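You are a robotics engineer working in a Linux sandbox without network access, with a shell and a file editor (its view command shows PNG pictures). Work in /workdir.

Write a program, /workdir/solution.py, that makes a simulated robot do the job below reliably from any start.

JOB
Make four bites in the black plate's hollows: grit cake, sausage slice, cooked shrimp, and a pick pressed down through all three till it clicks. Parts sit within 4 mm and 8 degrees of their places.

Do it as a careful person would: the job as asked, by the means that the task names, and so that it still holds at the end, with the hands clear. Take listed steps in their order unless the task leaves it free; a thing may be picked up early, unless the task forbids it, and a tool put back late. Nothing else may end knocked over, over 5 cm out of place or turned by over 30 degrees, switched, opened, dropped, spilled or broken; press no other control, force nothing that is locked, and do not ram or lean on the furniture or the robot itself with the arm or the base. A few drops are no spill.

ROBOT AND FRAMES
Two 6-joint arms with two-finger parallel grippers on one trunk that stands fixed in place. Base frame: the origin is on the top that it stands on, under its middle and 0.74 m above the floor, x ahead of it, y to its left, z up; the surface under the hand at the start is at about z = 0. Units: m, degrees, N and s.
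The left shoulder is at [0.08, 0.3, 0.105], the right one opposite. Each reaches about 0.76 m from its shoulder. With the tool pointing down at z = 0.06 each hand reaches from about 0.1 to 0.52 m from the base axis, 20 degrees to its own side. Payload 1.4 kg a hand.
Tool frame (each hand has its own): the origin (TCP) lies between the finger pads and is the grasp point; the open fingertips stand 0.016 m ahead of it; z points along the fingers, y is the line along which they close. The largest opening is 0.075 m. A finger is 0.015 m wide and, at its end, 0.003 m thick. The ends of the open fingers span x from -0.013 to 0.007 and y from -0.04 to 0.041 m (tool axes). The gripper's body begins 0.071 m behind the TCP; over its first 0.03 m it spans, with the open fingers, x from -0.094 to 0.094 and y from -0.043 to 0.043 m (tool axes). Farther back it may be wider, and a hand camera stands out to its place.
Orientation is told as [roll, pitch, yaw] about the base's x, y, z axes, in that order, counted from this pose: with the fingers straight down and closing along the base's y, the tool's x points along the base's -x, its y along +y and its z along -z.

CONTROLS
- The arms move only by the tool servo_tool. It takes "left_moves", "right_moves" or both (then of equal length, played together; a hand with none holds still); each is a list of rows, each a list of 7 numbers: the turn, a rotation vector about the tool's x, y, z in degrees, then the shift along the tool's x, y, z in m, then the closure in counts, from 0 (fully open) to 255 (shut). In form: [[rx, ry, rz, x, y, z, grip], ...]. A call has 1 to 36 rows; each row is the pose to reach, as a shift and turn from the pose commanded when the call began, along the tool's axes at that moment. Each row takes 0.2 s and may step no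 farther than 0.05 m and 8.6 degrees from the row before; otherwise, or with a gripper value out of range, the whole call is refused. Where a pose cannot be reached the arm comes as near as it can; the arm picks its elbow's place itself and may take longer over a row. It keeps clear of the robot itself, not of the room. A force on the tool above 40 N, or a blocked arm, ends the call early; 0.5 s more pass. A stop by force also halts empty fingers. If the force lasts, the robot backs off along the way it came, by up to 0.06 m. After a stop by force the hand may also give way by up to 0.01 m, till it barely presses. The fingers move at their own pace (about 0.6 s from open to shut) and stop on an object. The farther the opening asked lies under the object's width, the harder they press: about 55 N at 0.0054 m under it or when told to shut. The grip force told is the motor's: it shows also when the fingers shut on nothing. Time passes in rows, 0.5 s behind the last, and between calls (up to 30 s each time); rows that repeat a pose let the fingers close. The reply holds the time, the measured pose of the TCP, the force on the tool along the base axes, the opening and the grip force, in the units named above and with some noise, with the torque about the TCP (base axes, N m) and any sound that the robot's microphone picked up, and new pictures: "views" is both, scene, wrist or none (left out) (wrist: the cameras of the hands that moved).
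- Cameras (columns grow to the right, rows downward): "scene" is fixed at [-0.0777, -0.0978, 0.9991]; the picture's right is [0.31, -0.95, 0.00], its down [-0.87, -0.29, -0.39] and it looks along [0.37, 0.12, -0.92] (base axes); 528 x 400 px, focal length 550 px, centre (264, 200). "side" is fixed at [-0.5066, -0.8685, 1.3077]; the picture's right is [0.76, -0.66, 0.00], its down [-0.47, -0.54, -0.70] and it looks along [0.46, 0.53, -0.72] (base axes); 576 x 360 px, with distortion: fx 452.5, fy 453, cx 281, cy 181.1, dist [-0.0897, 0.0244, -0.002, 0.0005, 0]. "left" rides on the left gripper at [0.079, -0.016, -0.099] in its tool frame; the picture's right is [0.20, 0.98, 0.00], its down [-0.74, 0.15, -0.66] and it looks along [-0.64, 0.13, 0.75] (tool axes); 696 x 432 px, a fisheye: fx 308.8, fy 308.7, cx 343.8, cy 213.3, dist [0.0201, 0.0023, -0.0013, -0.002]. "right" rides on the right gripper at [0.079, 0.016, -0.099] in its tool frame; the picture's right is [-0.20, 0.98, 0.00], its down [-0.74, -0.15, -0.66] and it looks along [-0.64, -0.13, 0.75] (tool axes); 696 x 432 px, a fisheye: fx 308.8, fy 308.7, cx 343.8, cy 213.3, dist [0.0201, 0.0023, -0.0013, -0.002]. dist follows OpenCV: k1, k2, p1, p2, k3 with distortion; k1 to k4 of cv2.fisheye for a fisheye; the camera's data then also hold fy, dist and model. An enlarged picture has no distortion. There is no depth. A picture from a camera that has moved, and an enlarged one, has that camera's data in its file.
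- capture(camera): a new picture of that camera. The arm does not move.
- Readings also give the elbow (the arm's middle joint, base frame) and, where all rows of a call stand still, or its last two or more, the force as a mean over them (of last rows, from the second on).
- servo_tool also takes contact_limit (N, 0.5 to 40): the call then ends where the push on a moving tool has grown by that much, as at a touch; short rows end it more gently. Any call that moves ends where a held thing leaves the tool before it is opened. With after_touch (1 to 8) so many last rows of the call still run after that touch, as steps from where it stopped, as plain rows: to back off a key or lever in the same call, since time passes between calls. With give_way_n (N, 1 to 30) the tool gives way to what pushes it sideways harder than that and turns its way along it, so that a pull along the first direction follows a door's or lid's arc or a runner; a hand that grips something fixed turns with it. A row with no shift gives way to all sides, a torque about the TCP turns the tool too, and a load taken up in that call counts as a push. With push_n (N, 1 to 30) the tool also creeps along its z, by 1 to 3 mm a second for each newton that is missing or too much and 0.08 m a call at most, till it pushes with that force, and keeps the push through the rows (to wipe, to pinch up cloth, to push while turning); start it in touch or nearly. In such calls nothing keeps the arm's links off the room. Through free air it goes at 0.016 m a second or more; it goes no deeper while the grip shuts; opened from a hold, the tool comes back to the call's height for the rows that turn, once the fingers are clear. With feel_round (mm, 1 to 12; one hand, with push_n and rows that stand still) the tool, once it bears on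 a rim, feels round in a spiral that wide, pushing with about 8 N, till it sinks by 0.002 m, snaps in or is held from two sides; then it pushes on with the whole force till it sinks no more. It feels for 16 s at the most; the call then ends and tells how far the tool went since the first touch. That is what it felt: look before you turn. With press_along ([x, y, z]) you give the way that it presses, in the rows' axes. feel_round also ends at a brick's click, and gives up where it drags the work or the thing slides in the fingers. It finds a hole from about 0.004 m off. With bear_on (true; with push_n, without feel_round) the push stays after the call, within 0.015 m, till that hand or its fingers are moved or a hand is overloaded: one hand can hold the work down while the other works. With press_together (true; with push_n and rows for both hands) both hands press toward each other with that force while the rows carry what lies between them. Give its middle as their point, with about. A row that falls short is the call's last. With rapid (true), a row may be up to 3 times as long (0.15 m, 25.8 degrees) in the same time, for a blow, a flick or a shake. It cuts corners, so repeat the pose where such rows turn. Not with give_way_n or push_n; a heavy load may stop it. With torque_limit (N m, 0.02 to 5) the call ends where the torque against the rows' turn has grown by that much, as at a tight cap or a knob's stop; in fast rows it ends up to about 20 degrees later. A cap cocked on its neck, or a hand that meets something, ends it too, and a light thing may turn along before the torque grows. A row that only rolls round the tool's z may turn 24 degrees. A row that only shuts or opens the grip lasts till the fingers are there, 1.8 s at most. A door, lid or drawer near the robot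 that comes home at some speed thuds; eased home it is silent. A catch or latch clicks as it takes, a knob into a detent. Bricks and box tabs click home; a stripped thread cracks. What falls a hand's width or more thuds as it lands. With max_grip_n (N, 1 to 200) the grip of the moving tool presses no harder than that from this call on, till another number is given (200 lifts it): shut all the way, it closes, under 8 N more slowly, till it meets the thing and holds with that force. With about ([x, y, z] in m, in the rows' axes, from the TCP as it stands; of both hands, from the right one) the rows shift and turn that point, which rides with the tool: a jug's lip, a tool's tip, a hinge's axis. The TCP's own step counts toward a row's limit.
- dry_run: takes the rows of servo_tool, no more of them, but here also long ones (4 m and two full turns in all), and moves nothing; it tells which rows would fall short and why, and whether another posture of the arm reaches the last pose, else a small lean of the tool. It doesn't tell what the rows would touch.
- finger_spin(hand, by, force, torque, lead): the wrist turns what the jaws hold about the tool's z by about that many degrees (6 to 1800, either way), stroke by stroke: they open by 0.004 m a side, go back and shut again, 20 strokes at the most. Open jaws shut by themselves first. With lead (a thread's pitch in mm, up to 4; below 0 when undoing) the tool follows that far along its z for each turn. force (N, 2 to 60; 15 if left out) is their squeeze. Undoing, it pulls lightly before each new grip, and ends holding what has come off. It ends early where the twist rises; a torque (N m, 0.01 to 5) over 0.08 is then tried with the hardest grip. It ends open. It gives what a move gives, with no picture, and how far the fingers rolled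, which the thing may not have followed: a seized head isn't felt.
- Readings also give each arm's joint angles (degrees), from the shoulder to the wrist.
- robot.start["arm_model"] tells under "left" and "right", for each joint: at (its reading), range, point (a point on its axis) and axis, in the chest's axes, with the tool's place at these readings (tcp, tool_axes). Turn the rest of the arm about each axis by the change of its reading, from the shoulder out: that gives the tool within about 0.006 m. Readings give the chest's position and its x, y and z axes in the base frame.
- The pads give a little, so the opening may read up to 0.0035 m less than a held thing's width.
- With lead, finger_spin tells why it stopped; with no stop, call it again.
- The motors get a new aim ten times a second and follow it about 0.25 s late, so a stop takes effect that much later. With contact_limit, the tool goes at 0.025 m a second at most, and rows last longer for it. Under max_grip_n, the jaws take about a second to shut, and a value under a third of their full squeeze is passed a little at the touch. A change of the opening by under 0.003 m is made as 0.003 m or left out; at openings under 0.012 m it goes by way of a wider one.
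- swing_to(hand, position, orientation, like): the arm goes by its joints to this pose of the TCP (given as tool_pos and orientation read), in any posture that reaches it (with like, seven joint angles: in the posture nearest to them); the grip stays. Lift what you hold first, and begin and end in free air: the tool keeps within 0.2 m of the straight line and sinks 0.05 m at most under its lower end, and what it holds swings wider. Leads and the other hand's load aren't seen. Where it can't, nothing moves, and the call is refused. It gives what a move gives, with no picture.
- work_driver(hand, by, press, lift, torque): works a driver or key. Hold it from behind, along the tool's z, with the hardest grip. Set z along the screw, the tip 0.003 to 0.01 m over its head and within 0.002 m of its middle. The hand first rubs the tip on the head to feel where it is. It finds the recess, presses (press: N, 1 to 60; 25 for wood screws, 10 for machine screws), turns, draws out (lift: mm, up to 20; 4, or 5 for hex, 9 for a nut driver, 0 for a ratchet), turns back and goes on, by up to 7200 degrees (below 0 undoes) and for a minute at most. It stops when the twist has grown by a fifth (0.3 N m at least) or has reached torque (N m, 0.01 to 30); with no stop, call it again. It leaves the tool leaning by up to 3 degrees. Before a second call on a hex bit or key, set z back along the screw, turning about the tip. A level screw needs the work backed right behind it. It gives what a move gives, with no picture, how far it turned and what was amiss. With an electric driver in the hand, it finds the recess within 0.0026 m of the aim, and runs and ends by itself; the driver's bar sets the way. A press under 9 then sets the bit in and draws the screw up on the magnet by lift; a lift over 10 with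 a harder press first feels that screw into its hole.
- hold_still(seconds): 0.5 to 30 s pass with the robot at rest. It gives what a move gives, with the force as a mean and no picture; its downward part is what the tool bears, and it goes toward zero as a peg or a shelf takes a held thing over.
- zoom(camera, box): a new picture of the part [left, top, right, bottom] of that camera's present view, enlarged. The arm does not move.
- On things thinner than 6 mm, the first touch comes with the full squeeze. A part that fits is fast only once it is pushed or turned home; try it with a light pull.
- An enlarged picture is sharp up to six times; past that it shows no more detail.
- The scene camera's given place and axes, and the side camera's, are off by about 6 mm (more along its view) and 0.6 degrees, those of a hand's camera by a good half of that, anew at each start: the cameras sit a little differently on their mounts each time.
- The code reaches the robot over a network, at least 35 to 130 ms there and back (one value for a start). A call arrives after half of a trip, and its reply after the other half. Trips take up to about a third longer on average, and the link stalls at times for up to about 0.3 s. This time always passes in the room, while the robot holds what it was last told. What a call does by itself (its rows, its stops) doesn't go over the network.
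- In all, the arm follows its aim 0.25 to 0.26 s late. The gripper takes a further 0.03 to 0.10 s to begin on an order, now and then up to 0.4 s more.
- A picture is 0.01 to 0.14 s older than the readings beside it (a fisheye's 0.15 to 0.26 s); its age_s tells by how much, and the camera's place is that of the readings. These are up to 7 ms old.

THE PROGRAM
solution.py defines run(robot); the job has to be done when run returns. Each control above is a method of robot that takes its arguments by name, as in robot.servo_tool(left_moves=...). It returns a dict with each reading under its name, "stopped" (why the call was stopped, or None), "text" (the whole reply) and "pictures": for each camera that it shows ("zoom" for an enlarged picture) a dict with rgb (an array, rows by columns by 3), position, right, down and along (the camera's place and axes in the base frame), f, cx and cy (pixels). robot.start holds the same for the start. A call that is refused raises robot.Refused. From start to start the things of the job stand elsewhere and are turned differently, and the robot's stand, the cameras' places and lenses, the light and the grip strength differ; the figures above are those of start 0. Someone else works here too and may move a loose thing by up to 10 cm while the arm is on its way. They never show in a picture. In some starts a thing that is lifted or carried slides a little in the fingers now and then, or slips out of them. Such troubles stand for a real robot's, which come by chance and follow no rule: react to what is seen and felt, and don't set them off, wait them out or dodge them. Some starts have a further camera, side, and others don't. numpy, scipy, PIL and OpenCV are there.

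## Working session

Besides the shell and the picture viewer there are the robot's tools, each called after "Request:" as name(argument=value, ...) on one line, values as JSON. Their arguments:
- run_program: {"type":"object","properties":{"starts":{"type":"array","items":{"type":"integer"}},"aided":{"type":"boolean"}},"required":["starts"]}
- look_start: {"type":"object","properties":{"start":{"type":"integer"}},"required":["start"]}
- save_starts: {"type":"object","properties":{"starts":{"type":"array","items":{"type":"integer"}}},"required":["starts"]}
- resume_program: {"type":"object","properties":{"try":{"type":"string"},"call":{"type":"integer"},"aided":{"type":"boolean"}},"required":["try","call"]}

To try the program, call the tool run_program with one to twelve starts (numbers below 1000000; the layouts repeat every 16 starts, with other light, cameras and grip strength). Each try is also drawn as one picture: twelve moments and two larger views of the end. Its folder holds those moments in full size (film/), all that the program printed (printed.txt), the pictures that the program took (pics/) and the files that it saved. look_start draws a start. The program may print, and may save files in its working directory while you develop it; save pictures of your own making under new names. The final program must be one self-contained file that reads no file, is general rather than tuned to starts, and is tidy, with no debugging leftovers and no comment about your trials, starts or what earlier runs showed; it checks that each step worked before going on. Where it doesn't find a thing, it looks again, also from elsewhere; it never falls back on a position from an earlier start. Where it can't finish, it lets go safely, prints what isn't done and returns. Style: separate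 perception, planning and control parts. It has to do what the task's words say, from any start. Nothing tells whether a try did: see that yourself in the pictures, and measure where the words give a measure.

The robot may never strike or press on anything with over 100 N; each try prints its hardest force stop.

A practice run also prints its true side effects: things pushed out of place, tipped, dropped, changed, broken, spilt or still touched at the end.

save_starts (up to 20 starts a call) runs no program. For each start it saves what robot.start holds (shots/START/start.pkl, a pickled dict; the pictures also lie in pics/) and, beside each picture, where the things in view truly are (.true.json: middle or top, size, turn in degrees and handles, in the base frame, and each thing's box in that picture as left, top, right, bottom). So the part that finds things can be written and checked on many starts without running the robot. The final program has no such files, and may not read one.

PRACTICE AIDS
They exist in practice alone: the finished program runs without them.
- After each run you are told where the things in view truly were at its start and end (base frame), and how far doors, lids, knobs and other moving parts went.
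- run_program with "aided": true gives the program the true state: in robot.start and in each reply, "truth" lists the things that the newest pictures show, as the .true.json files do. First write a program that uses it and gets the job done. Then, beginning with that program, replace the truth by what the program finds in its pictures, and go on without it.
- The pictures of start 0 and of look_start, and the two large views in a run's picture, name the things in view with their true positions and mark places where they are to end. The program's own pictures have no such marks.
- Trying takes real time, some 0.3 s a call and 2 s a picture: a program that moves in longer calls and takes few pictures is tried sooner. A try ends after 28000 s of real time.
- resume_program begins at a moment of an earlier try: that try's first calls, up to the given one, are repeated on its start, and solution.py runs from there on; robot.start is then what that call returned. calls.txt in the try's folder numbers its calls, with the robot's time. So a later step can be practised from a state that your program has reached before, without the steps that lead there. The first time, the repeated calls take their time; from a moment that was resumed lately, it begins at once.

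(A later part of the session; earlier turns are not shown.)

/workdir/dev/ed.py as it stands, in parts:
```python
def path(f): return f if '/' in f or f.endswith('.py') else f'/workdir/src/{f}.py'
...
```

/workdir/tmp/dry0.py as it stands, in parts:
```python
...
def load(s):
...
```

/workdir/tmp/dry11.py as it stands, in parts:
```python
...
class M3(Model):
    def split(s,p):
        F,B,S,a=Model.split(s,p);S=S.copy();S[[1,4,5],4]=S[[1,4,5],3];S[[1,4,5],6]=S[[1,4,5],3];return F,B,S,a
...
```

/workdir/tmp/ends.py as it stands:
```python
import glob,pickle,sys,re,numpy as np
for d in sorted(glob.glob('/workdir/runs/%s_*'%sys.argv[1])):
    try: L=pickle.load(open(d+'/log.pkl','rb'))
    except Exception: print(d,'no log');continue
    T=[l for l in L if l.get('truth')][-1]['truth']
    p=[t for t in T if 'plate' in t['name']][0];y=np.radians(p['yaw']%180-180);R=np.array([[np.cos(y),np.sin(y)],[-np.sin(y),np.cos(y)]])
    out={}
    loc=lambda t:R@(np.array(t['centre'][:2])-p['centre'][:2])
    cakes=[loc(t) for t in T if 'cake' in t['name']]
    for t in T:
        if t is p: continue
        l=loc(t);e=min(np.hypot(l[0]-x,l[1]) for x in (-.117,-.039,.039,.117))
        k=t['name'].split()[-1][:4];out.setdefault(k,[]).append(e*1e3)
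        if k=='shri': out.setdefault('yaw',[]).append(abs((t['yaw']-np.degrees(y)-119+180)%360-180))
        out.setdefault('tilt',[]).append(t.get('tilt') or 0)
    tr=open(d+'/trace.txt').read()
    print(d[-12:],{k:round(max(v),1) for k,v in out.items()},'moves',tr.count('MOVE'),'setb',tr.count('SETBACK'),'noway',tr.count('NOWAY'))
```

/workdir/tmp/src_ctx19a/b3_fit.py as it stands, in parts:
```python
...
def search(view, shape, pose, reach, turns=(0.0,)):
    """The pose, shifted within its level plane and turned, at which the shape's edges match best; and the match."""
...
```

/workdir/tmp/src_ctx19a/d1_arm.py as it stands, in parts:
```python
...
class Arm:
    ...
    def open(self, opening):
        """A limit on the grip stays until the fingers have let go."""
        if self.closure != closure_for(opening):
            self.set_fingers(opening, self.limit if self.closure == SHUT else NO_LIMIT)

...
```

```bash
cd /workdir && python tmp/ends2.py 073 076 079 081 082; python tmp/ends3.py 073 076 079 081 082; for b in 073 076 079 081; do python tmp/ends.py $b | sed 's/np.float64//g'; done
```

```text
true end
   cake 0 59 mean [0.19 0.68] sd [0.85 0.93] max 2.8
   cake 1 59 mean [-0.07  0.54] sd [0.89 0.79] max 3.0
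   cake 2 59 mean [0.18 0.37] sd [0.86 0.8 ] max 2.9
   cake 3 59 mean [0.07 0.43] sd [0.74 0.88] max 2.4
   pick 0 45 mean [0.12 0.55] sd [0.87 0.92] max 2.3
   pick 1 45 mean [-0.01  0.71] sd [0.92 0.72] max 3.0
   pick 2 38 mean [0.13 0.3 ] sd [0.86 0.73] max 2.1
   pick 3 49 mean [-0.    0.44] sd [0.68 0.86] max 2.1
   shri 0 59 mean [0.99 0.89] sd [1.06 1.13] max 4.4
   shri 1 59 mean [0.06 0.77] sd [1.12 1.18] max 3.8
   shri 2 59 mean [0.85 0.73] sd [1.   1.28] max 4.8
   shri 3 59 mean [0.53 0.58] sd [1.03 1.09] max 4.3
   slic 0 59 mean [0.23 0.66] sd [0.88 0.94] max 4.2
   slic 1 59 mean [-0.06  0.45] sd [0.94 0.92] max 2.5
   slic 2 59 mean [0.27 0.41] sd [0.99 0.95] max 3.4
   slic 3 59 mean [0.02 0.35] sd [0.83 0.99] max 3.8
own estimate when placed
   grit 0 59 mean [-0.03 -0.03] sd [0.59 0.71] max 2.2
   grit 1 59 mean [0.12 0.05] sd [0.59 0.51] max 1.7
   grit 2 60 mean [-0.07  0.15] sd [0.69 0.57] max 2.7
   grit 3 60 mean [0.02 0.14] sd [0.67 0.77] max 2.6
   pick 0 59 mean [0.   0.03] sd [0.71 0.82] max 2.4
   pick 1 59 mean [ 0.11 -0.05] sd [0.78 0.6 ] max 2.1
   pick 2 59 mean [0.02 0.17] sd [0.69 0.62] max 2.6
   pick 3 59 mean [0.05 0.15] sd [0.62 0.83] max 2.9
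   saus 0 59 mean [0.08 0.01] sd [0.85 0.97] max 2.4
   saus 1 59 mean [-0.   -0.18] sd [1.02 0.74] max 2.7
   saus 2 59 mean [0.03 0.12] sd [0.84 0.78] max 2.9
   saus 3 59 mean [0.06 0.2 ] sd [0.8  1.01] max 3.0
   shri 0 59 mean [-0.02 -0.39] sd [0.92 0.94] max 2.9
   shri 1 59 mean [-0.27 -0.33] sd [0.95 0.86] max 2.7
   shri 2 59 mean [-0.12  0.12] sd [0.89 0.79] max 3.3
   shri 3 59 mean [-0.   -0.21] sd [0.72 0.92] max 2.8
estimate - true
   grit 0 59 mean [-0.26 -0.37] sd [0.42 0.67] max 2.1
   grit 1 59 mean [-0.17 -0.23] sd [0.32 0.44] max 1.2
   grit 2 60 mean [-0.24 -0.1 ] sd [0.51 0.37] max 1.6
   grit 3 60 mean [-0.26 -0.09] sd [1.16 1.26] max 10.8
   saus 0 59 mean [-0.17 -0.45] sd [0.46 0.68] max 1.8
   saus 1 59 mean [-0.31 -0.37] sd [0.54 0.4 ] max 1.5
   saus 2 59 mean [-0.18 -0.35] sd [0.46 0.41] max 1.6
   saus 3 59 mean [-0.1  -0.01] sd [0.39 0.71] max 1.6
   shri 0 59 mean [-0.85 -1.17] sd [0.45 0.65] max 2.9
   shri 1 59 mean [-0.73 -0.9 ] sd [0.39 0.4 ] max 1.9
   shri 2 59 mean [-0.82 -0.79] sd [0.43 0.44] max 2.0
   shri 3 59 mean [-0.75 -0.68] sd [0.43 0.71] max 2.4
(236, 6, 2)
slice 0 true rel mean 0.02 sd 0.70 coef own part, own cake, const [ 0.36 -0.39  0.01] res 0.66
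slice 1 true rel mean -0.04 sd 0.60 coef own part, own cake, const [ 0.26 -0.16 -0.03] res 0.57
shrimp 0 true rel mean 0.51 sd 0.92 coef own part, own cake, const [ 0.67 -0.72  0.59] res 0.78
shrimp 1 true rel mean 0.24 sd 0.93 coef own part, own cake, const [ 0.7  -0.62  0.43] res 0.76
own sd [[0.64 0.65]
 [0.88 0.89]
 [0.88 0.9 ]] mean [[ 0.01  0.08]
 [ 0.04  0.04]
 [-0.1  -0.21]]
/073_start68 {'cake': (1.7), 'tilt': 0, 'slic': (1.7), 'shri': (2.3), 'yaw': (1.0), 'pick': (1.7)} moves 16 setb 0 noway 0
/073_start69 {'cake': (1.2), 'tilt': 0, 'slic': (1.3), 'shri': (3.1), 'yaw': (1.0), 'pick': (1.2)} moves 16 setb 0 noway 0
/073_start70 {'cake': (2.3), 'tilt': 0, 'slic': (2.3), 'shri': (4.2), 'yaw': (2.0), 'pick': (2.3)} moves 17 setb 0 noway 0
/073_start71 {'cake': (2.0), 'tilt': 0, 'slic': (2.0), 'shri': (3.3), 'yaw': (2.0), 'pick': (2.0)} moves 17 setb 0 noway 0
/073_start72 {'cake': (2.0), 'tilt': 0, 'slic': (1.2), 'shri': (2.6), 'yaw': (1.0), 'pick': (2.0)} moves 17 setb 0 noway 0
/073_start73 {'cake': (2.4), 'tilt': 0, 'slic': (3.8), 'shri': (4.3), 'yaw': (1.0), 'pick': (2.1)} moves 18 setb 0 noway 1
/073_start74 {'cake': (1.2), 'tilt': 0, 'slic': (1.3), 'shri': (1.2), 'yaw': (3.0), 'pick': (1.2)} moves 19 setb 1 noway 0
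/073_start75 {'cake': (1.7), 'tilt': 0, 'slic': (1.7), 'shri': (2.9), 'yaw': (1.0), 'pick': (1.4)} moves 17 setb 2 noway 0
/073_start76 {'cake': (2.0), 'tilt': 0, 'slic': (1.7), 'shri': (3.2), 'yaw': (2.0), 'pick': (2.0)} moves 17 setb 0 noway 0
/073_start77 {'cake': (0.9), 'tilt': 0, 'slic': (1.2), 'shri': (1.3), 'yaw': (1.0), 'pick': (0.7)} moves 16 setb 0 noway 0
/073_start78 {'cake': (2.0), 'tilt': 0, 'slic': (2.0), 'shri': (2.0), 'yaw': (2.0), 'pick': (2.0)} moves 16 setb 0 noway 0
/073_start79 {'cake': (1.6), 'tilt': 0, 'slic': (2.1), 'shri': (2.6), 'yaw': (2.0), 'pick': (1.6)} moves 19 setb 2 noway 1
/076_start80 {'cake': (1.4), 'tilt': 0, 'slic': (1.9), 'shri': (1.9), 'yaw': (1.0), 'pick': (1.4)} moves 21 setb 1 noway 5
/076_start81 {'cake': (1.9), 'tilt': 0, 'slic': (2.1), 'shri': (2.4), 'yaw': (3.0), 'pick': (1.9)} moves 16 setb 0 noway 0
/076_start82 {'cake': (1.8), 'tilt': 0, 'slic': (2.4), 'shri': (2.4), 'yaw': (3.0), 'pick': (1.3)} moves 18 setb 2 noway 0
/076_start83 {'cake': (2.2), 'tilt': 0, 'slic': (3.0), 'shri': (4.0), 'yaw': (2.0), 'pick': (2.2)} moves 18 setb 1 noway 0
/076_start84 {'cake': (2.5), 'tilt': 0, 'slic': (2.3), 'shri': (3.3), 'yaw': (5.0), 'pick': (2.5)} moves 18 setb 1 noway 0
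/076_start85 {'cake': (1.4), 'tilt': 0, 'slic': (2.8), 'shri': (2.1), 'yaw': (1.0), 'pick': (1.4)} moves 16 setb 0 noway 0
/076_start86 {'cake': (1.1), 'tilt': 0, 'slic': (1.0), 'shri': (2.3), 'yaw': (1.0), 'pick': (1.1)} moves 19 setb 2 noway 3
/076_start87 {'cake': (2.2), 'tilt': 0, 'slic': (2.0), 'shri': (2.6), 'yaw': (1.0), 'pick': (2.2)} moves 18 setb 1 noway 2
/076_start88 {'cake': (1.1), 'tilt': 0, 'slic': (2.0), 'shri': (4.8), 'yaw': (1.0), 'pick': (1.1)} moves 16 setb 0 noway 1
/076_start89 {'cake': (2.2), 'tilt': 0, 'slic': (1.2), 'shri': (1.8), 'yaw': (1.0), 'pick': (2.2)} moves 20 setb 2 noway 0
/076_start90 {'cake': (1.7), 'tilt': 0, 'slic': (1.7), 'shri': (1.7), 'yaw': (1.0), 'pick': (0.3)} moves 19 setb 1 noway 0
/076_start91 {'cake': (328.9), 'tilt': 3, 'slic': (325.4), 'shri': (184.3), 'yaw': (163.0), 'pick': (175.9)} moves 22 setb 9 noway 13
079_start107 {'cake': (2.0), 'tilt': 0, 'slic': (3.0), 'shri': (3.1), 'yaw': (2.0), 'pick': (2.0)} moves 19 setb 0 noway 3
/079_start15 {'cake': (0.8), 'tilt': 0, 'slic': (1.8), 'shri': (1.8), 'yaw': (1.0), 'pick': (0.8)} moves 18 setb 1 noway 1
/079_start27 {'cake': (2.0), 'tilt': 0, 'slic': (1.0), 'shri': (2.2), 'yaw': (2.0), 'pick': (1.3)} moves 52 setb 4 noway 29
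/079_start31 {'cake': (1.8), 'tilt': 0, 'slic': (2.2), 'shri': (3.5), 'yaw': (1.0), 'pick': (1.8)} moves 19 setb 2 noway 1
/079_start43 {'cake': (2.8), 'tilt': 0, 'slic': (4.2), 'shri': (4.4), 'yaw': (1.0), 'pick': (1.3)} moves 20 setb 0 noway 3
/079_start47 {'cake': (1.8), 'tilt': 0, 'slic': (2.2), 'shri': (2.2), 'yaw': (1.0), 'pick': (1.8)} moves 18 setb 0 noway 1
/079_start48 {'cake': (1.3), 'tilt': 0, 'slic': (2.1), 'shri': (1.6), 'yaw': (1.0), 'pick': (1.1)} moves 16 setb 0 noway 0
/079_start59 {'cake': (3.0), 'tilt': 0, 'slic': (2.4), 'shri': (3.8), 'yaw': (3.0), 'pick': (3.0)} moves 29 setb 4 noway 11
/079_start64 {'cake': (1.1), 'tilt': 0, 'slic': (1.4), 'shri': (1.4), 'yaw': (1.0), 'pick': (1.1)} moves 17 setb 1 noway 0
/079_start75 {'cake': (1.7), 'tilt': 0, 'slic': (2.1), 'shri': (2.4), 'yaw': (1.0), 'pick': (1.7)} moves 18 setb 0 noway 1
/079_start80 {'cake': (0.9), 'tilt': 180, 'slic': (1.4), 'shri': (1.9), 'yaw': (1.0), 'pick': (0.9)} moves 18 setb 0 noway 1
/079_start91 {'cake': (2.4), 'tilt': 0, 'slic': (3.1), 'shri': (2.8), 'yaw': (1.0), 'pick': (2.4)} moves 24 setb 0 noway 8
081_start101 {'cake': (1.2), 'tilt': 0, 'slic': (1.9), 'shri': (2.5), 'yaw': (1.0), 'pick': (1.2)} moves 16 setb 0 noway 0
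081_start123 {'cake': (2.1), 'tilt': 0, 'slic': (3.4), 'shri': (4.0), 'yaw': (2.0), 'pick': (2.1)} moves 16 setb 0 noway 0
081_start139 {'cake': (1.0), 'tilt': 0, 'slic': (1.4), 'shri': (1.0), 'yaw': (0.0), 'pick': (1.0)} moves 20 setb 6 noway 1
/081_start15 {'cake': (1.4), 'tilt': 0, 'slic': (1.8), 'shri': (1.9), 'yaw': (2.0), 'pick': (1.4)} moves 18 setb 0 noway 0
081_start155 {'cake': (2.5), 'tilt': 0, 'slic': (2.5), 'shri': (2.5), 'yaw': (2.0), 'pick': (2.5)} moves 17 setb 0 noway 0
/081_start27 {'cake': (2.0), 'tilt': 0, 'slic': (2.2), 'shri': (2.8), 'yaw': (2.0), 'pick': (2.0)} moves 16 setb 0 noway 0
/081_start31 {'cake': (1.4), 'tilt': 0, 'slic': (1.8), 'shri': (1.5), 'yaw': (2.0), 'pick': (1.4)} moves 18 setb 0 noway 0
/081_start43 {'cake': (1.7), 'tilt': 0, 'slic': (2.9), 'shri': (2.8), 'yaw': (1.0), 'pick': (1.7)} moves 17 setb 1 noway 0
/081_start59 {'cake': (1.7), 'tilt': 0, 'slic': (1.7), 'shri': (2.2), 'yaw': (2.0), 'pick': (1.7)} moves 16 setb 0 noway 0
/081_start95 {'cake': (1.4), 'tilt': 0, 'slic': (1.6), 'shri': (2.7), 'yaw': (1.0), 'pick': (1.4)} moves 17 setb 0 noway 1
/081_start97 {'cake': (1.4), 'tilt': 0, 'slic': (1.1), 'shri': (2.1), 'yaw': (1.0), 'pick': (1.4)} moves 17 setb 2 noway 0
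/081_start99 {'cake': (1.5), 'tilt': 0, 'slic': (2.3), 'shri': (2.8), 'yaw': (1.0), 'pick': (1.5)} moves 16 setb 0 noway 1
```

```bash
cd /workdir && cat src/c3_world.py src/b5_measure.py
```

```text
class World:
    """What is known of the table, in the scene camera's reckoning. The parts of a bite lie in its hollow's frame."""

    def __init__(self, arms):
        self.arms = arms
        self.plate, self.card, self.clutter = None, None, None
        self.loose, self.stands, self.spots = [], [], []
        self.bites = [[] for _ in HOLLOWS]
        self.shunned = {arm: [] for arm in arms}
        self.retakes = Counter()
        self.least_room = LEAST_ROOM

    def site(self, hollow):
        return self.plate @ frame(HOLLOWS[hollow])

    def stack(self, hollow):
        return [Part(part.kind, self.site(hollow) @ part.pose) for part in self.bites[hollow]]

    def placed(self):
        return [part for hollow in range(len(HOLLOWS)) for part in self.stack(hollow)]

    def lacking(self, kind):
        return [hollow for hollow, bite in enumerate(self.bites) if len(bite) <= KINDS.index(kind)]

    def short_of(self, kind):
        return sum(part.kind is kind for part in self.loose) < len(self.lacking(kind))

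    def next_step(self):
        """The kind of part that the card asks for next and the hollows that it may go to; None when all is done."""
        for kind, hollows in STEPS:
            waiting = [hollow for hollow in self.lacking(kind) if hollow in hollows]
            if waiting:
                return kind, waiting
        return None

    def beyond_plate(self, points):
        local = apply(inverse(self.plate), points)
        return rounded_box(local[..., 0], local[..., 1], *PLATE_SIZE[:2] / 2, PLATE_CORNER)

    def on_plate(self, part):
        return self.beyond_plate(origin(part.pose)) < 0.7 * part.kind.radius

    def ground(self, points, kind):
        """The height of what a part of this kind would lie on at these points; minus infinity for the table."""
        spots = frame(points)
        in_hollow = np.min([apart(spots, self.site(hollow)) for hollow in range(len(HOLLOWS))], axis=0) < HOLLOW_RADIUS
        plate_top = origin(self.plate)[2] + np.where(in_hollow, CAKE.seat, PLATE_SIZE[2])
        heights = np.where(self.beyond_plate(points) < 0, plate_top, -np.inf)
        for part in self.placed() + self.loose:
            if KINDS.index(part.kind) < KINDS.index(kind):
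                over = apart(spots, part.pose) < part.kind.radius
                heights[over] = np.maximum(heights[over], origin(part.pose)[2] + part.kind.height)
        return heights

    def laid(self, part, eye):
        """The pose of a part that was seen from eye, moved along that line of sight until it lies on something."""
        kind, top = part.kind, apply(part.pose, part.kind.height * UP)
        underside = np.vstack([ring(share * kind.radius, 0, 24) for share in (0.3, 0.6, 0.92)])

        def at(height, slope=(0, 0)):
            place = top + (top - eye) * (height + kind.height - top[2]) / (top - eye)[2]
            return frame(place, turn([slope[1], -slope[0], 0])) @ level(-kind.height * UP, heading(part.pose))

        for height in np.arange(0.045, 0.002, -0.001):
            ground = self.ground(origin(at(height)) + underside, kind)
            if ground.max() >= height:
                bounds = [(-0.7, 0.7), (-0.7, 0.7), (0, None)]
                *slope, middle = linprog(UP, -(underside + UP), -ground.clip(0), bounds=bounds).x
                if middle >= height:
                    return at(min(middle, height + 0.001), slope)
        return at(np.clip(origin(part.pose)[2], -0.001, TRAY_FLOOR + 0.001))

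    def strays(self):
        """The loose parts on the plate, topmost first."""
        return sorted(filter(self.on_plate, self.loose), key=lambda part: -origin(part.pose)[2])

    def move_plate(self, pose):
        for part in self.strays():
            part.pose = pose @ inverse(self.plate) @ part.pose
        self.plate = pose

    def accept(self, part, hollow):
        """A loose part that sits well becomes the top of that bite. Tells whether it did."""
        if not self.sits_well(part, hollow):
            return False
        self.loose.remove(part)
        self.bites[hollow].append(Part(part.kind, inverse(self.site(hollow)) @ part.pose))
        return True

    def sits_well(self, part, hollow):
        """Whether a part lies safely within the job's limits, and so that a pick will pass. Each retake eases this."""
        goal, more = self.goal(part.kind, hollow), min(self.retakes[part.kind, hollow], 3)
        if part.kind in (CAKE, PICK):
            return apart(part.pose, goal) < 0.0027 + 0.0004 * more
        turned = abs(wrap(heading(part.pose) - heading(goal))) * (part.kind is SHRIMP)
        return (apart(part.pose, goal) < 0.002 + 0.0005 * more and turned < (5 + 0.7 * more) * DEG
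                and apart(part.pose, self.site(hollow)) < 0.0032 + 0.0002 * more)

    def goal(self, kind, hollow):
        """A cake goes to the hollow's middle, every other part over the holes beneath it."""
        holes = [origin(part.pose) for part in self.bites[hollow][:2]] or [UP]
        return self.site(hollow) @ level([*np.mean(holes, axis=0)[:2], kind.seat], SHRIMP_TURN)

    def prisms(self, but=None, slack=0.003):
        """All things on the table but one, those that are less well known taken as wider by slack."""
        card = self.card @ frame(axes=turn([0, CARD_LEAN, 0])) @ frame([0.1, 0, 0])
        prisms = [block(card, 0.2 + 2 * slack, CARD_WIDTH + 2 * slack, CARD_LENGTH),
                  block(self.card @ frame([WALL_BEHIND_CARD + 0.5, 0, 0]), 1, 3, 1),
                  block(self.plate, *PLATE_SIZE, PLATE_CORNER), *self.stands]
        prisms += [post(part.pose, part.kind.radius + slack, part.kind.height)
                   for part in self.loose if part is not but]
        return prisms + [post(part.pose, part.kind.radius, part.kind.height) for part in self.placed()]

    def in_sight(self, part, eye):
        """Whether nothing of the parked robot stands between eye and a part."""
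        return prism_distance(robot_prisms(self.arms), np.linspace(origin(part.pose), eye, 50)).min() > 0.04

    def behind_card(self, part, eye):
        """Whether the line of sight meets the recipe card, whose drawings look like parts."""
        return prism_distance(self.prisms(slack=0)[:1], np.linspace(origin(part.pose), eye, 50)).min() < 0

    def space(self, kinematics, but=None, slack=0.003):
        things, body = self.prisms(but, slack), robot_prisms(self.arms, kinematics)
        return Space(kinematics, things, body, self.clutter, self.shunned[kinematics], self.least_room)

    def map_table(self, tops):
        """Notes the holder and tray, the clutter and the free spots from top views, the newest first."""
        bare = tops[0].bare()
        self.stands = [stand for stand in self.stands
                       if not sample(np.uint8(bare), TopView.cells(origin(stand.pose)[None]), 0)]
        for part in self.loose:
            foot = level(origin(part.pose) * [1, 1, 0])
            is_new = all(apart(foot, stand.pose) > 0.01 for stand in self.stands)
            if is_new and part.kind in STANDS and not self.on_plate(part):
                self.stands.append(post(foot, *STANDS[part.kind]))
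        distance = prism_distance(self.prisms() + robot_prisms(self.arms), tops[0].points)
        ever_bare, ever_seen = np.any([(top.bare(), top.seen) for top in tops], axis=0)
        clear = np.uint8((distance < 0.045) | ever_bare | ~ever_seen)
        outside, inside = (cv2.distanceTransform(mask, cv2.DIST_L2, 5) for mask in (clear, 1 - clear))
        self.clutter = np.minimum(outside - inside, 1000) * TopView.STEP
        free = np.minimum(cv2.distanceTransform(np.uint8(bare), cv2.DIST_L2, 5) * TopView.STEP, distance)
        between_arms = (abs(tops[0].points[..., 1]) < 0.3) & (abs(tops[0].points[..., 0] - 0.25) < 0.2)
        self.spots = [origin(pose) for pose, _ in tops[0].peaks([free * between_arms], 0.04, 0.07)]


SURE, VERY_SURE = 0.5, 0.75  # the share of its edges that must be met for a thing that is expected, and for a new one


def trial_turns(kind, most=24):
    return np.arange(-most, most + 1, 8) * DEG if kind is SHRIMP else (0.0,)


def measure_part(view, part, reach, height_doubt=0.001, most_turn=24):
    """A part that stands within reach of where it is expected. Its score is the share of its edges that were met."""
    shape = SHRIMP_ON_SLICE if part.kind is SHRIMP and origin(part.pose)[2] > 0.03 else SHAPES[part.kind]
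    pose = search(view, shape, part.pose, reach, trial_turns(part.kind, most_turn))[0]
    fit = refine(view, shape, pose, spread(0.01, height_doubt, 0.1, 20 if part.kind is SHRIMP else 0.01))
    return Part(part.kind, fit.pose, fit.support)


def measure_held(view, part, tool, opening):
    """A part in the fingers, which may have slid and turned between the pads."""
    shape, across, upward = HELD_SHAPES[part.kind], tool[:3, 1], part.pose[:3, 2]
    if part.kind is SHRIMP:
        shape = shape.squashed(across @ part.pose[:3, :3], np.clip(opening / SHRIMP_WIDTH, 0.8, 1))
    axes = np.column_stack([np.cross(across, upward), across, upward])
    lever = apply(tool, PAD_POINT) - origin(part.pose)
    turns = np.array({SHRIMP: (0.5, 1, 6), PICK: (1.5, 4, 0.01)}.get(part.kind, (0.01,) * 3)) * DEG
    freedom = np.block([[axes, np.cross(lever, axes.T).T], [0 * axes, axes]]) * [0.0007, 0.0007, 0.002, *turns]
    if part.kind is PICK:
        starts, reaches = shifted(part.pose, np.outer([0, -0.004, -0.008], upward)), (24, 16, 10, 6, 4, 3, 3)
    else:
        starts, reaches = [part.pose, search(view, shape, part.pose, 0.01, trial_turns(part.kind))[0]], (10, 6, 4, 3, 3)
    fit = best_fit(refine(view, shape, start, freedom @ freedom.T, reaches, part.pose) for start in starts)
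    return Part(part.kind, fit.pose, fit.support)


def measure_plate(view, plate):
    """The plate in a hand's view, near where it is expected."""
    pose = search(view, PLATE_SHAPE, plate, 0.012)[0]
    return refine(view, PLATE_SHAPE, pose, spread(0.004, 0.0015, 0.1, 1))


def solids(parts):
    return [piece for part in parts for piece in HELD_SHAPES[part.kind].solid(part.pose)]


def is_among(part, others):
    return any(apart(part.pose, other.pose) < 0.02 for other in others)
```

```bash
cd /workdir && cat > tmp/ends4.py <<'EOF'
# end errors with the per-layout rounding of the plate's true pose estimated away
import glob,pickle,sys,re,numpy as np,os
np.set_printoptions(suppress=True,precision=2,linewidth=160)
H=np.array([-.117,-.039,.039,.117])
cache='/workdir/tmp/ends4.pkl';C=pickle.load(open(cache,'rb')) if os.path.exists(cache) else {}
for d in sorted(sum([glob.glob('/workdir/runs/%s_*'%a) for a in sys.argv[1:]],[])):
    if d in C or not os.path.exists(d+'/log.pkl'): continue
    if 'Bite 4: done' not in open(d+'/printed.txt').read(): continue
    L=pickle.load(open(d+'/log.pkl','rb'))
    T=[l for l in L if l.get('truth')]
    if not T: continue
    T=T[-1]['truth']
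    p=[t for t in T if 'plate' in t['name']][0];y=np.radians(p['yaw']%180-180);R=np.array([[np.cos(y),np.sin(y)],[-np.sin(y),np.cos(y)]])
    E={};M={};V={}
    for t in T:
        if t is p: continue
        l=R@(np.array(t['centre'][:2])-p['centre'][:2]);h=abs(l[0]-H).argmin()
        E[t['name'].split()[-1][:4],h]=(l-[H[h],0])*1e3
    tr=open(d+'/trace.txt').read().split('\n')
    for i,l in enumerate(tr):
        m=re.search(r'PLACED (\w+)[\w ]*? (\d) \[(\S+) (\S+) ',l)
        if m:
            M[m[1][:4],int(m[2])]=np.array([float(m[3]),float(m[4])])
            v=re.search(r'vs true \[(\S+) (\S+) ',tr[i-1])
            if v and m[1]!='pick': V[m[1][:4],int(m[2])]=np.array([float(v[1]),float(v[2])])
    C[d]=dict(E=E,M=M,V=V,plate=(*p['centre'][:2],p['yaw']))
pickle.dump(C,open(cache,'wb'))
runs={d:c for d,c in C.items() if d.split('/')[-1][:3] in sys.argv[1:]}
lay={}
for d,c in C.items(): lay.setdefault(c['plate'],[]).append(c)
corr={}
for k,cs in lay.items():
    A=[];b=[]
    for c in cs:
        for (n,h),v in c['V'].items():
            if n in('grit','saus') and abs(v).max()<3: A+=[[1,0,0],[0,1,H[h]*1e3*np.pi/180]];b+=list(v)
    x=np.linalg.lstsq(np.array(A),np.array(b),rcond=None)[0];corr[k]=x
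    print(k,len(cs),x)
mean=np.mean([x for x in corr.values()],0);print('mean',mean)
R={}
for d,c in runs.items():
    x=corr[c['plate']]-mean*[1,1,0]
    for (n,h),e in c['E'].items(): R.setdefault(n,[]).append([*(e+[x[0],x[1]+x[2]*H[h]*1e3*np.pi/180]),h,d[-13:]])
for n,r in R.items():
    e=np.array([x[:2] for x in r]);print(n,len(e),'mean',e.mean(0),'sd',e.std(0))
    rr=np.hypot(*e.T);o=np.argsort(-rr)[:6];print('    ',[(r[i][3],r[i][2],e[i].round(1).tolist(),rr[i].round(1)) for i in o])
    rr=np.hypot(*(e-e.mean(0)).T);print('    centred pct 50/90/99/max',np.percentile(rr,[50,90,99,100]))
EOF
python tmp/ends4.py 069 070 073 076 079 081 082 | sed 's/np.float64//g; s/np.int64//g'
```

```text
(0.322, 0.063, -89.0) 4 [-0.17 -0.02  0.33]
(0.27, 0.046, -91.0) 5 [-0.04 -0.42  0.19]
(0.315, 0.142, -93.0) 5 [ 0.08 -0.35 -0.47]
(0.312, 0.102, -91.0) 4 [-0.3  -0.05 -0.12]
(0.2, 0.05, 122.0) 1 [-0.29 -0.4  -0.06]
(0.291, -0.115, -86.0) 4 [ 0.2  -0.09  0.02]
(0.333, 0.044, -89.0) 3 [-0.17  0.12  0.49]
(0.205, 0.079, -84.0) 10 [ 0.1  -0.2  -0.21]
(0.271, -0.075, -92.0) 5 [-0.52  0.02  0.19]
(0.306, 0.217, 85.0) 3 [-0.04  0.04 -0.34]
(0.312, 0.075, -94.0) 4 [ 0.04 -0.15 -0.5 ]
(0.323, 0.121, -87.0) 3 [-0.38 -0.22  0.43]
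(0.297, -0.121, -91.0) 17 [-0.55 -0.32  0.36]
(0.201, 0.051, 122.0) 3 [-0.38 -0.05  0.17]
(0.274, 0.011, -92.0) 6 [ 0.26 -0.34  0.16]
(0.197, 0.023, -87.0) 3 [-0.03 -0.24 -0.33]
(0.293, -0.161, -91.0) 2 [-0.31 -0.33  0.43]
(0.295, 0.023, -91.0) 1 [0.2  0.39 0.41]
mean [-0.13 -0.14  0.06]
cake 332 mean [0.25 0.2 ] sd [0.93 0.93]
     [('s/069_start44', (0), [-3.0, 0.5], (3.1)), ('s/069_start45', (2), [2.3, -1.8], (2.9)), ('s/069_start49', (0), [2.6, -1.2], (2.8)), ('/082_start201', (2), [2.2, 1.6], (2.7)), ('s/070_start66', (2), [2.1, 1.5], (2.6)), ('s/069_start40', (0), [-1.9, -1.8], (2.6))]
    centred pct 50/90/99/max [1.04 2.01 2.7  3.3 ]
slic 332 mean [0.3  0.18] sd [1.07 1.06]
     [('s/073_start73', (3), [3.3, 1.1], (3.4)), ('s/069_start53', (2), [3.3, -0.4], (3.3)), ('s/079_start43', (0), [2.5, 2.1], (3.3)), ('s/069_start41', (2), [3.3, -0.3], (3.3)), ('s/070_start55', (2), [2.9, -1.4], (3.2)), ('s/069_start45', (1), [2.1, -2.4], (3.1))]
    centred pct 50/90/99/max [1.24 2.33 3.09 3.36]
shri 332 mean [0.76 0.45] sd [1.19 1.25]
     [('s/069_start41', (3), [4.5, -2.8], (5.3)), ('s/076_start88', (2), [1.0, 4.5], (4.7)), ('s/070_start66', (2), [0.8, 4.4], (4.5)), ('s/069_start45', (1), [4.1, -1.5], (4.4)), ('s/073_start73', (3), [4.3, 0.2], (4.3)), ('s/070_start56', (1), [3.0, 3.0], (4.2))]
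    centred pct 50/90/99/max [1.35 2.59 3.97 4.94]
pick 249 mean [0.19 0.23] sd [0.92 0.9 ]
     [('s/069_start44', (0), [-3.0, 0.5], (3.1)), ('s/069_start40', (0), [-1.9, -1.8], (2.6)), ('s/079_start59', (1), [2.6, -0.0], (2.6)), ('s/069_start47', (3), [1.7, -1.9], (2.6)), ('s/069_start47', (0), [-0.7, -2.3], (2.4)), ('s/070_start57', (0), [0.2, -2.4], (2.4))]
    centred pct 50/90/99/max [0.96 2.02 2.65 3.25]
```

```bash
cd /workdir && cat > tmp/ends5.py <<'EOF'
import pickle,numpy as np,re,sys
np.set_printoptions(suppress=True,precision=1,linewidth=200)
C=pickle.load(open('/workdir/tmp/ends4.pkl','rb'))
rows=[]
for d,c in C.items():
    if d.split('/')[-1][:3]<'073': continue
    tr=open(d+'/trace.txt').read()
    for h in range(4):
        try: rows.append((np.hypot(*(c['E']['shri',h]-[.6,.6])),d[-13:],h,c['E']['cake',h],c['E']['slic',h],c['E']['shri',h],c['M']['grit',h],c['M']['saus',h],c['M']['shri',h],c['V'].get(('shri',h)),re.findall(r'centred %d (\[.*?\])'%h,tr)))
        except KeyError: pass
rows.sort(key=lambda r:-r[0])
for r in rows[:22]: print('%.1f'%r[0],r[1],r[2],'END cake',r[3],'saus',r[4],'shri',r[5],'| own',r[6],r[7],r[8],'est-true',r[9],r[10])
EOF
python tmp/ends5.py
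```

```text
4.1 s/076_start88 2 END cake [-0.   0.7] saus [-0.   1.7] shri [0.9 4.7] | own [0.7 0.1] [ 0.6 -0.5] [0.4 1.8] est-true [-0.5 -0.8] ['[-0.7 0.2 10.7]']
3.8 s/079_start31 1 END cake [-1.2  0.2] saus [-2.2  0.3] shri [-3.1  1.4] | own [-0.4 -0.6] [0.2 0.1] [-1.6  0.3] est-true [-0.4  0. ] ['[-0.1 0.5 12.6]']
3.6 s/079_start43 0 END cake [1.9 2. ] saus [2.9 3. ] shri [3.9 2. ] | own [1.4 0.2] [1.7 0.6] [ 2.6 -0.7] est-true [-1.4 -1.7] ['[0.7 -0.1 11.2]']
3.6 s/073_start73 3 END cake [1.  2.2] saus [3.  2.3] shri [4.1 1.3] | own [-0.3  1.4] [0.3 0.6] [ 0.3 -0.8] est-true [-0.8 -2. ] ['[0.7 -0.3 10.5]']
3.5 s/076_start83 3 END cake [-0.7  1.9] saus [-0.7  2.9] shri [-0.6  3.9] | own [1.2 0.3] [0.7 1.9] [0.2 1.9] est-true [-0.2 -2. ] ['[0.6 0.4 11.6]']
3.5 /082_start209 0 END cake [ 1.9 -0. ] saus [ 2. -1.] shri [ 3. -2.] | own [0.5 0.1] [0.7 1.5] [1.  0.2] est-true [-0.9 -0.7] ['[1.5 -0.3 11.0]']
3.4 s/073_start70 0 END cake [0.9 2.1] saus [0.9 2.1] shri [3. 3.] | own [-1.4 -1.6] [-0.9 -1.1] [ 0.3 -0.5] est-true [-0.6 -1.7] ['[0.5 -0.2 11.8]']
3.2 /081_start123 2 END cake [2.  0.7] saus [3.  1.7] shri [3.  2.7] | own [0.1 0.4] [0.6 0.2] [0.7 0.4] est-true [-1.3 -1.4] ['[0.3 -0.4 11.3]']
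3.2 s/073_start79 1 END cake [-1.3 -0.8] saus [-0.3 -0.9] shri [-2.3 -0.7] | own [-0.2 -0.1] [ 1.5 -0.4] [-1.  -0.3] est-true [-0.8 -0.4] ['[-0.1 -0.8 12.3]']
3.1 /082_start206 3 END cake [-1. -0.] saus [-1. -0.] shri [-1. -2.] | own [0.1 1.2] [-0.1  1.3] [-0.7 -0.6] est-true [-0.7  0.3] ['[0.1 -0.3 11.7]']
3.0 /082_start201 1 END cake [-1.  -0.1] saus [-1.  -0.1] shri [-2.2  1.8] | own [-0.2 -0.3] [ 0.1 -0.8] [-0.9  0.1] est-true [-0.8 -0.9] ['[-0.6 -0.3 11.6]']
2.9 s/079_start59 1 END cake [3.  0.4] saus [2.  1.4] shri [3.  2.4] | own [0.9 0.5] [0.1 0.3] [0.9 0.8] est-true [-1.  -1.5] ['[0.8 -0.3 10.7]']
2.9 s/081_start43 3 END cake [ 1.  -0.9] saus [ 1.  -0.9] shri [ 2.1 -1.9] | own [0.2 1.2] [0.  1.2] [0.3 0.1] est-true [-0.7 -0. ] ['[0.4 -0.3 11.7]']
2.9 /082_start202 1 END cake [-1.  -0.7] saus [-2.   0.3] shri [-2.  -0.7] | own [1.4 0.7] [1.4 0.7] [ 0.5 -0.7] est-true [-1.5 -1.1] ['[0.6 -0.5 12.3]']
2.9 /082_start204 1 END cake [-0.1 -0.3] saus [-0.1 -0.3] shri [ 1.1 -2.2] | own [0.1 0.8] [0.3 0.8] [ 0.7 -0.3] est-true [-1.4  0.4] ['[-0.3 -0.6 10.1]']
2.8 s/079_start31 3 END cake [-0.2  1.8] saus [-1.2  1.9] shri [-1.1  2.9] | own [0.7 0.2] [ 0.9 -0.8] [ 1.1 -0.1] est-true [-0.7 -1.8] ['[0.6 0.4 11.6]']
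2.8 s/076_start84 1 END cake [-1.   2.3] saus [-0.   2.3] shri [-0.1  3.3] | own [-0.3  0.6] [-0.4  1.6] [-1.2  2.2] est-true [-1.2 -1.2] ['[-0.4 0.6 11.8]']
2.8 s/073_start71 2 END cake [1.  1.3] saus [0.  0.3] shri [0.1 3.3] | own [ 0.4 -0.4] [-0.4 -2.1] [-0.3  0.6] est-true [-0.3 -0.8] ['[0.9 0.1 12.5]']
2.7 s/079_start31 0 END cake [-0.6  0.3] saus [0.4 0.2] shri [1.7 3.1] | own [-0.9 -0.5] [-0.3 -1.6] [-0.4 -0.3] est-true [-0.8 -0.6] ['[0.2 0.3 12.5]']
2.7 /082_start209 2 END cake [ 2.  -0.6] saus [ 3.  -0.5] shri [ 3.  -0.5] | own [0.8 0.5] [0.1 0.6] [0.8 0.6] est-true [-1.2 -0.9] ['[0.3 -0.7 10.7]']
2.7 s/076_start87 2 END cake [ 1.  -1.7] saus [ 1.  -1.7] shri [ 2.  -1.7] | own [0.1 0.3] [0.6 0.4] [0.8 0.1] est-true [-1.2 -0.3] ['[-0.3 -0.4 10.7]']
2.7 s/081_start15 1 END cake [-0.3 -0.9] saus [ 0.7 -1. ] shri [-0.4 -1.9] | own [-0.1  0.3] [-1.8  0.4] [-2.7 -0.5] est-true [-0.5 -0.9] ['[0.2 -0.2 11.8]']
```

```bash
cd /workdir && grep -n "PLACED shrimp 2" runs/076_start88/trace.txt; n=$(grep -n "centred 2" runs/076_start88/trace.txt | cut -d: -f1); sed -n "$((n-32)),$((n+2))p" runs/076_start88/trace.txt | cut -c1-170; cat src/b1_view.py; cat dev/show.py
```

```text
252:487 720 PLACED shrimp 2 [0.4 1.8 37.0] 1.5
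543 811   held pick d(tool) [0.6 -0.1 -0.2 0.1 0.7 -0.0] sup 0.91 tilt 0.6 grip 32.8 vs true [0.8 0.1 0.4] tilt 1
543 811   plate d [0.1 -0.7 0.2 0.0 0.0 0.1] sup 0.88
543 811   measure shri [0.260 -0.079 0.037] d [-0.6 -0.1 0.1 0.6] sup 0.86 cand 0.00 vs true [-0.7 -1.6 0.1] tilt 0 yaw 1
544 813   settle [0.4 -0.0 0.0 0.1 0.2 -0.1] calls 1
547 819   settle [-0.8 -0.0 0.1 -0.0 -0.4 0.1] calls 3
548 821   settle [-0.0 -0.2 0.3 -0.0 -0.0 0.1] calls 1
549 823   slide [0.7 -0.9 0.1 0.1 -0.0 -0.3]
550 824   slide [-0.8 -0.3 0.3 0.0 0.0 -0.1]
550 824   before press [-0.8 -0.3 5.3 0.0 0.0 -0.1]
553 828   press True [0.4 -1.6 0.6 -0.4 0.3 -0.3] calls 3
553 828 PLACED pick 3 [0.9 -0.3 11.0] 
556 834   settle [0.7 0.3 0.8 0.2 -0.2 -0.1] calls 3
556 834   centred 3 [0.3 -0.6 11.7] calls 3
560 839 MOVE pick right [0.402 -0.193 0.005] -> 2 cost 0.3 lean -15
564 844   measure pick [0.405 -0.196 0.006] d [2.4 -2.3 0.6 -0.0] sup 0.91 cand 0.91 vs true [113.0 145.1 -5.3] tilt 0
564 844 LEFT LOOSE pick 2 [191.0 146.1 5.7] 
567 848   settle [-0.2 -0.0 1.6 -0.1 0.1 -0.1] calls 2
568 850   settle [0.6 0.4 0.9 -0.1 -0.2 0.2] calls 1
570 854   shut 0.0126 32.5 N asked 0.0000 
573 856   held pick d(tool) [1.4 0.9 0.1 -1.1 1.3 0.3] sup 0.91 tilt 1.7 grip 32.3 vs true [112.2 144.1 50.2] tilt 0
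576 860   held pick d(tool) [0.1 -0.0 0.1 -0.1 0.2 0.0] sup 0.86 tilt 0.3 grip 32.4 vs true [-77.7 -0.5 53.2] tilt 0
576 860   plate d [-0.3 -0.4 0.9 -0.0 0.0 -0.1] sup 0.93
576 860   measure shri [0.265 -0.002 0.038] d [-0.5 -0.2 0.1 0.9] sup 0.81 cand 0.00 vs true [-0.3 -1.4 0.1] tilt 0 yaw 0
578 864   settle [0.1 -0.4 -0.5 -0.1 0.0 -0.1] calls 2
580 869   settle [0.4 -0.6 -0.7 -0.1 0.1 -0.0] calls 2
581 871   settle [0.2 0.2 0.9 0.1 -0.1 -0.1] calls 1
582 872   slide [0.5 0.7 -0.2 -0.2 -0.1 -0.1]
583 873   slide [-0.6 1.0 -1.0 0.1 -0.2 0.2]
583 873   before press [-0.6 1.0 4.0 0.1 -0.2 0.2]
586 878   press True [-0.6 -0.9 -0.8 -0.3 0.2 0.0] calls 3
586 878 PLACED pick 2 [0.6 -0.1 11.0] 
587 880   settle [-0.2 -0.7 0.5 0.1 -0.2 -0.1] calls 1
587 880   centred 2 [-0.7 0.2 10.7] calls 1
597 894   measure pick [0.269 0.156 0.011] d [0.3 -0.2 0.0 -0.0] sup 0.91 cand 0.00 vs true [-0.4 -0.1 0.0] tilt 0
598 894   measure pick [0.267 0.079 0.011] d [1.4 1.2 0.0 0.0] sup 0.87 cand 0.00 vs true [-0.9 0.2 0.0] tilt 0


# ====================================================================================== perception

def camera_pose(picture):
    axes = np.column_stack([picture["right"], picture["down"], picture["along"]])
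    return frame(picture["position"], turn(turn_vector(axes)))


def blur(image, sigma):
    return cv2.GaussianBlur(image, (0, 0), sigma)


def ramp(values, low, high):
    return np.clip((values - low) / (high - low), 0, 1)


def sample(image, pixels, outside=np.nan):
    """The image's values at pixel positions of any shape."""
    columns, rows = np.nan_to_num(pixels, nan=-9).astype(np.float32).reshape(-1, pixels.shape[-2], 2).transpose(2, 0, 1)
    values = cv2.remap(image, columns, rows, cv2.INTER_LINEAR, borderValue=(outside,) * 4)
    return values.reshape(pixels.shape[:-1] + image.shape[2:])


class View:
    """A picture and the pose of its camera."""

    def __init__(self, picture, pose=None, on_hand=False):
        self.rgb = picture["rgb"].astype(np.float32)
        self.pose = camera_pose(picture) if pose is None else pose
        self.focal = np.array([picture["f"], picture.get("fy", picture["f"])])
        self.centre = np.array([picture["cx"], picture["cy"]]) - 0.5
        self.fisheye = picture["dist"] if picture.get("model") == "fisheye" else None
        self.hidden = np.zeros(self.rgb.shape[:2], np.uint8)
        if self.fisheye is not None:
            self.hidden[:] = 1
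            cv2.circle(self.hidden, np.int32(self.centre).tolist(), int(0.475 * self.rgb.shape[1]), 0, -1)
        if on_hand:
            self.hidden[int(self.centre[1] + 0.34 * self.focal[1]):] = 1
        self.colours = np.where(self.hidden[..., None], np.nan, hues(blur(self.rgb, 0.8)))

    def without(self, pieces, margin=3):
        """The same view with what these pieces cover left out."""
        view = copy.copy(self)
        view.hidden = self.hidden | self.covering(pieces, margin)
        view.colours = np.where(view.hidden[..., None], np.nan, self.colours)
        return view

    def project(self, points):
        local = apply(inverse(self.pose), points)
        if self.fisheye is None:
            return local[..., :2] / np.maximum(local[..., 2:], 1e-3) * self.focal + self.centre
        aside = np.linalg.norm(local[..., :2], axis=-1, keepdims=True) + 1e-12
        angle = np.minimum(np.arctan2(aside, local[..., 2:]), 1.5)
        bent = angle * np.polyval([*self.fisheye[::-1], 1], angle ** 2)
        return local[..., :2] / aside * bent * self.focal + self.centre

    def shows(self, point):
        return sample(self.hidden, self.project(point[None]), 1)[0] == 0

    def scale(self, point):
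        """Pixels to a metre at this point."""
        return self.focal[0] / np.linalg.norm(point - origin(self.pose))

    def covering(self, pieces, margin=0):
        """A mask of convex pieces, each given by points."""
        mask = np.zeros_like(self.hidden)
        for piece in pieces:
            hull = cv2.convexHull(np.int32(self.project(piece).clip(-2000, 3000) * 8))
            cv2.fillConvexPoly(mask, hull, 1, shift=3)
        return cv2.dilate(mask, cv2.getStructuringElement(cv2.MORPH_ELLIPSE, (2 * margin + 1,) * 2))


def hues(rgb):
    """Redness, yellowness and lightness, on a scale that shadows only shift in lightness."""
    red, green, blue = np.log(np.maximum(rgb, 0) + 4).transpose(2, 0, 1)
    return np.dstack([red - green, green - blue, np.log(rgb.mean(2).clip(0) + 4)])


class TopView:
    """A level plane of a view as seen from straight above, in colours that count from the table's."""

    STEP = 0.0015
    CORNER, SIZE = np.array([-0.2, -0.75]), (640, 1000)

    def __init__(self, view, height, table=None):
        self.view, self.height = view, height
        rows, columns = np.mgrid[:self.SIZE[1], :self.SIZE[0]]
        self.points = self.place(np.dstack([columns, rows]))
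        pixels = view.project(self.points)
        steep = unit(origin(view.pose) - self.points)[..., 2] > 0.3
        self.seen = steep & (sample(view.hidden, pixels, 1) == 0)
        colours = hues(sample(blur(view.rgb, 0.5), pixels, 0))
        middle = self.seen & (abs(self.points[..., 0] - 0.25) < 0.25)
        self.table = np.median(colours[middle], axis=0) if table is None else table
        self.red, self.yellow, self.light = ((colours - self.table) * self.seen[..., None]).transpose(2, 0, 1)

    def place(self, cells):
        return np.concatenate([self.CORNER + self.STEP * cells, np.full(cells.shape[:-1] + (1,), self.height)], -1)

    @classmethod
    def cells(cls, points):
        return (points[..., :2] - cls.CORNER) / cls.STEP

    def bare(self):
        """Where the table itself shows."""
        odd = (abs(self.red) > 0.12) | (abs(self.yellow) > 0.14) | (self.light < -1.1)
        return self.seen & (cv2.morphologyEx(np.uint8(odd), cv2.MORPH_OPEN, np.ones((5, 5))) == 0)

    def response(self, image, reach, inside, outside, yaw=0.0, shrink=1):
        """Everywhere, the image's mean over a pattern's inside less that over its outside; both test x and y."""
        step = self.STEP * shrink
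        y, x = np.mgrid[-int(reach / step):int(reach / step) + 1, -int(reach / step):int(reach / step) + 1] * step
        x, y = x * np.cos(yaw) + y * np.sin(yaw), y * np.cos(yaw) - x * np.sin(yaw)
        kernel = inside(x, y) / inside(x, y).sum() - outside(x, y) / outside(x, y).sum()
        small = cv2.resize(image.astype(np.float32), None, fx=1 / shrink, fy=1 / shrink, interpolation=cv2.INTER_AREA)
        return cv2.resize(cv2.filter2D(small, -1, kernel, borderType=cv2.BORDER_CONSTANT), self.SIZE)

    def disc_response(self, image, inside, outside):
        """The same for two rings, each given by its inner and outer radius."""
        def band(low, high):
            return lambda x, y: (np.hypot(x, y) >= low) & (np.hypot(x, y) <= high)
        return self.response(image, max(*inside, *outside), band(*inside), band(*outside))

    def peaks(self, scores, least, spacing, yaws=(0.0,)):
        """Poses and scores of the local maxima, best first; scores holds one layer for each yaw."""
        best = np.max(scores, axis=0) * self.seen
        found = []
        while best.max() > least and len(found) < 12:
            row, column = np.unravel_index(best.argmax(), best.shape)
            yaw = yaws[np.argmax([layer[row, column] for layer in scores])]
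            found.append((level(self.points[row, column], yaw), float(best[row, column])))
            cv2.circle(best, (int(column), int(row)), int(spacing / self.STEP), 0, -1)
        return found
import sys; sys.path.insert(0,"/workdir/dev")
from lib import *
KN={k.name:k for k in KINDS}
def pic_at(run,n):
    fs=sorted(glob.glob(f'{run}/pics/*_zoom.png'),key=lambda f:int(os.path.basename(f).split('_')[0]))
    k=sum(1 for c in open(run+'/calls.txt').read().split('\n') if c.endswith('zoom') and int(c.split()[0])<=n)
    return u.load(fs[k-1])
def view_of(run,l):
    p=pic_at(run,l['n']);v=View(p,l['pose']);v.hidden=np.unpackbits(l['hidden'])[:v.hidden.size].reshape(v.hidden.shape);v.colours=np.where(v.hidden[...,None],np.nan,v.colours);return v
def shape_of(l): return PLATE_SHAPE if l['tag']=='plate' else (HELD_SHAPES if l['tag']=='held' else SHAPES)[KN[l['kind']]]
def draw(v,shape,poses,size=460,crop=True,Z=2):
    im=np.uint8(np.clip(v.rgb*np.where(v.hidden[...,None],0.6,1.15),0,255));im=cv2.resize(im,None,fx=Z,fy=Z,interpolation=cv2.INTER_CUBIC);A=[]
    for pose,c in zip(poses,[(0,90,255),(0,255,0),(255,0,255)]):
        px=(v.project(apply(pose,shape.edges(v,pose)[0]))+0.5)*Z;A.append(px)
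        for q in px: cv2.circle(im,np.int32(q).tolist(),2,c,-1)
    if crop:
        A=np.vstack(A);m=(A.min(0)+A.max(0))/2;h=np.ptp(A,axis=0).max()*0.65+10
        im=cv2.warpAffine(im,np.array([[1,0,h-m[0]],[0,1,h-m[1]]]),(int(2*h),int(2*h)))
    return cv2.resize(im,(size,size),interpolation=cv2.INTER_AREA)
if __name__=='__main__':
    run=glob.glob(f'/workdir/runs/{sys.argv[1]}*')[0];L=pickle.load(open(run+'/log.pkl','rb'));ims=[]
    for n in map(int,sys.argv[2:]):
        for l in L:
            if l['n']==n and 'result' in l:
                im=draw(view_of(run,l),shape_of(l),[l['prior'],l['result']],crop=l['tag']!='plate');cv2.putText(im,'%d %s'%(n,l['tag']),(5,20),0,0.6,(255,255,255),2);ims.append(im)
    wr('/workdir/tmp/a.png',tile(ims,3))
```

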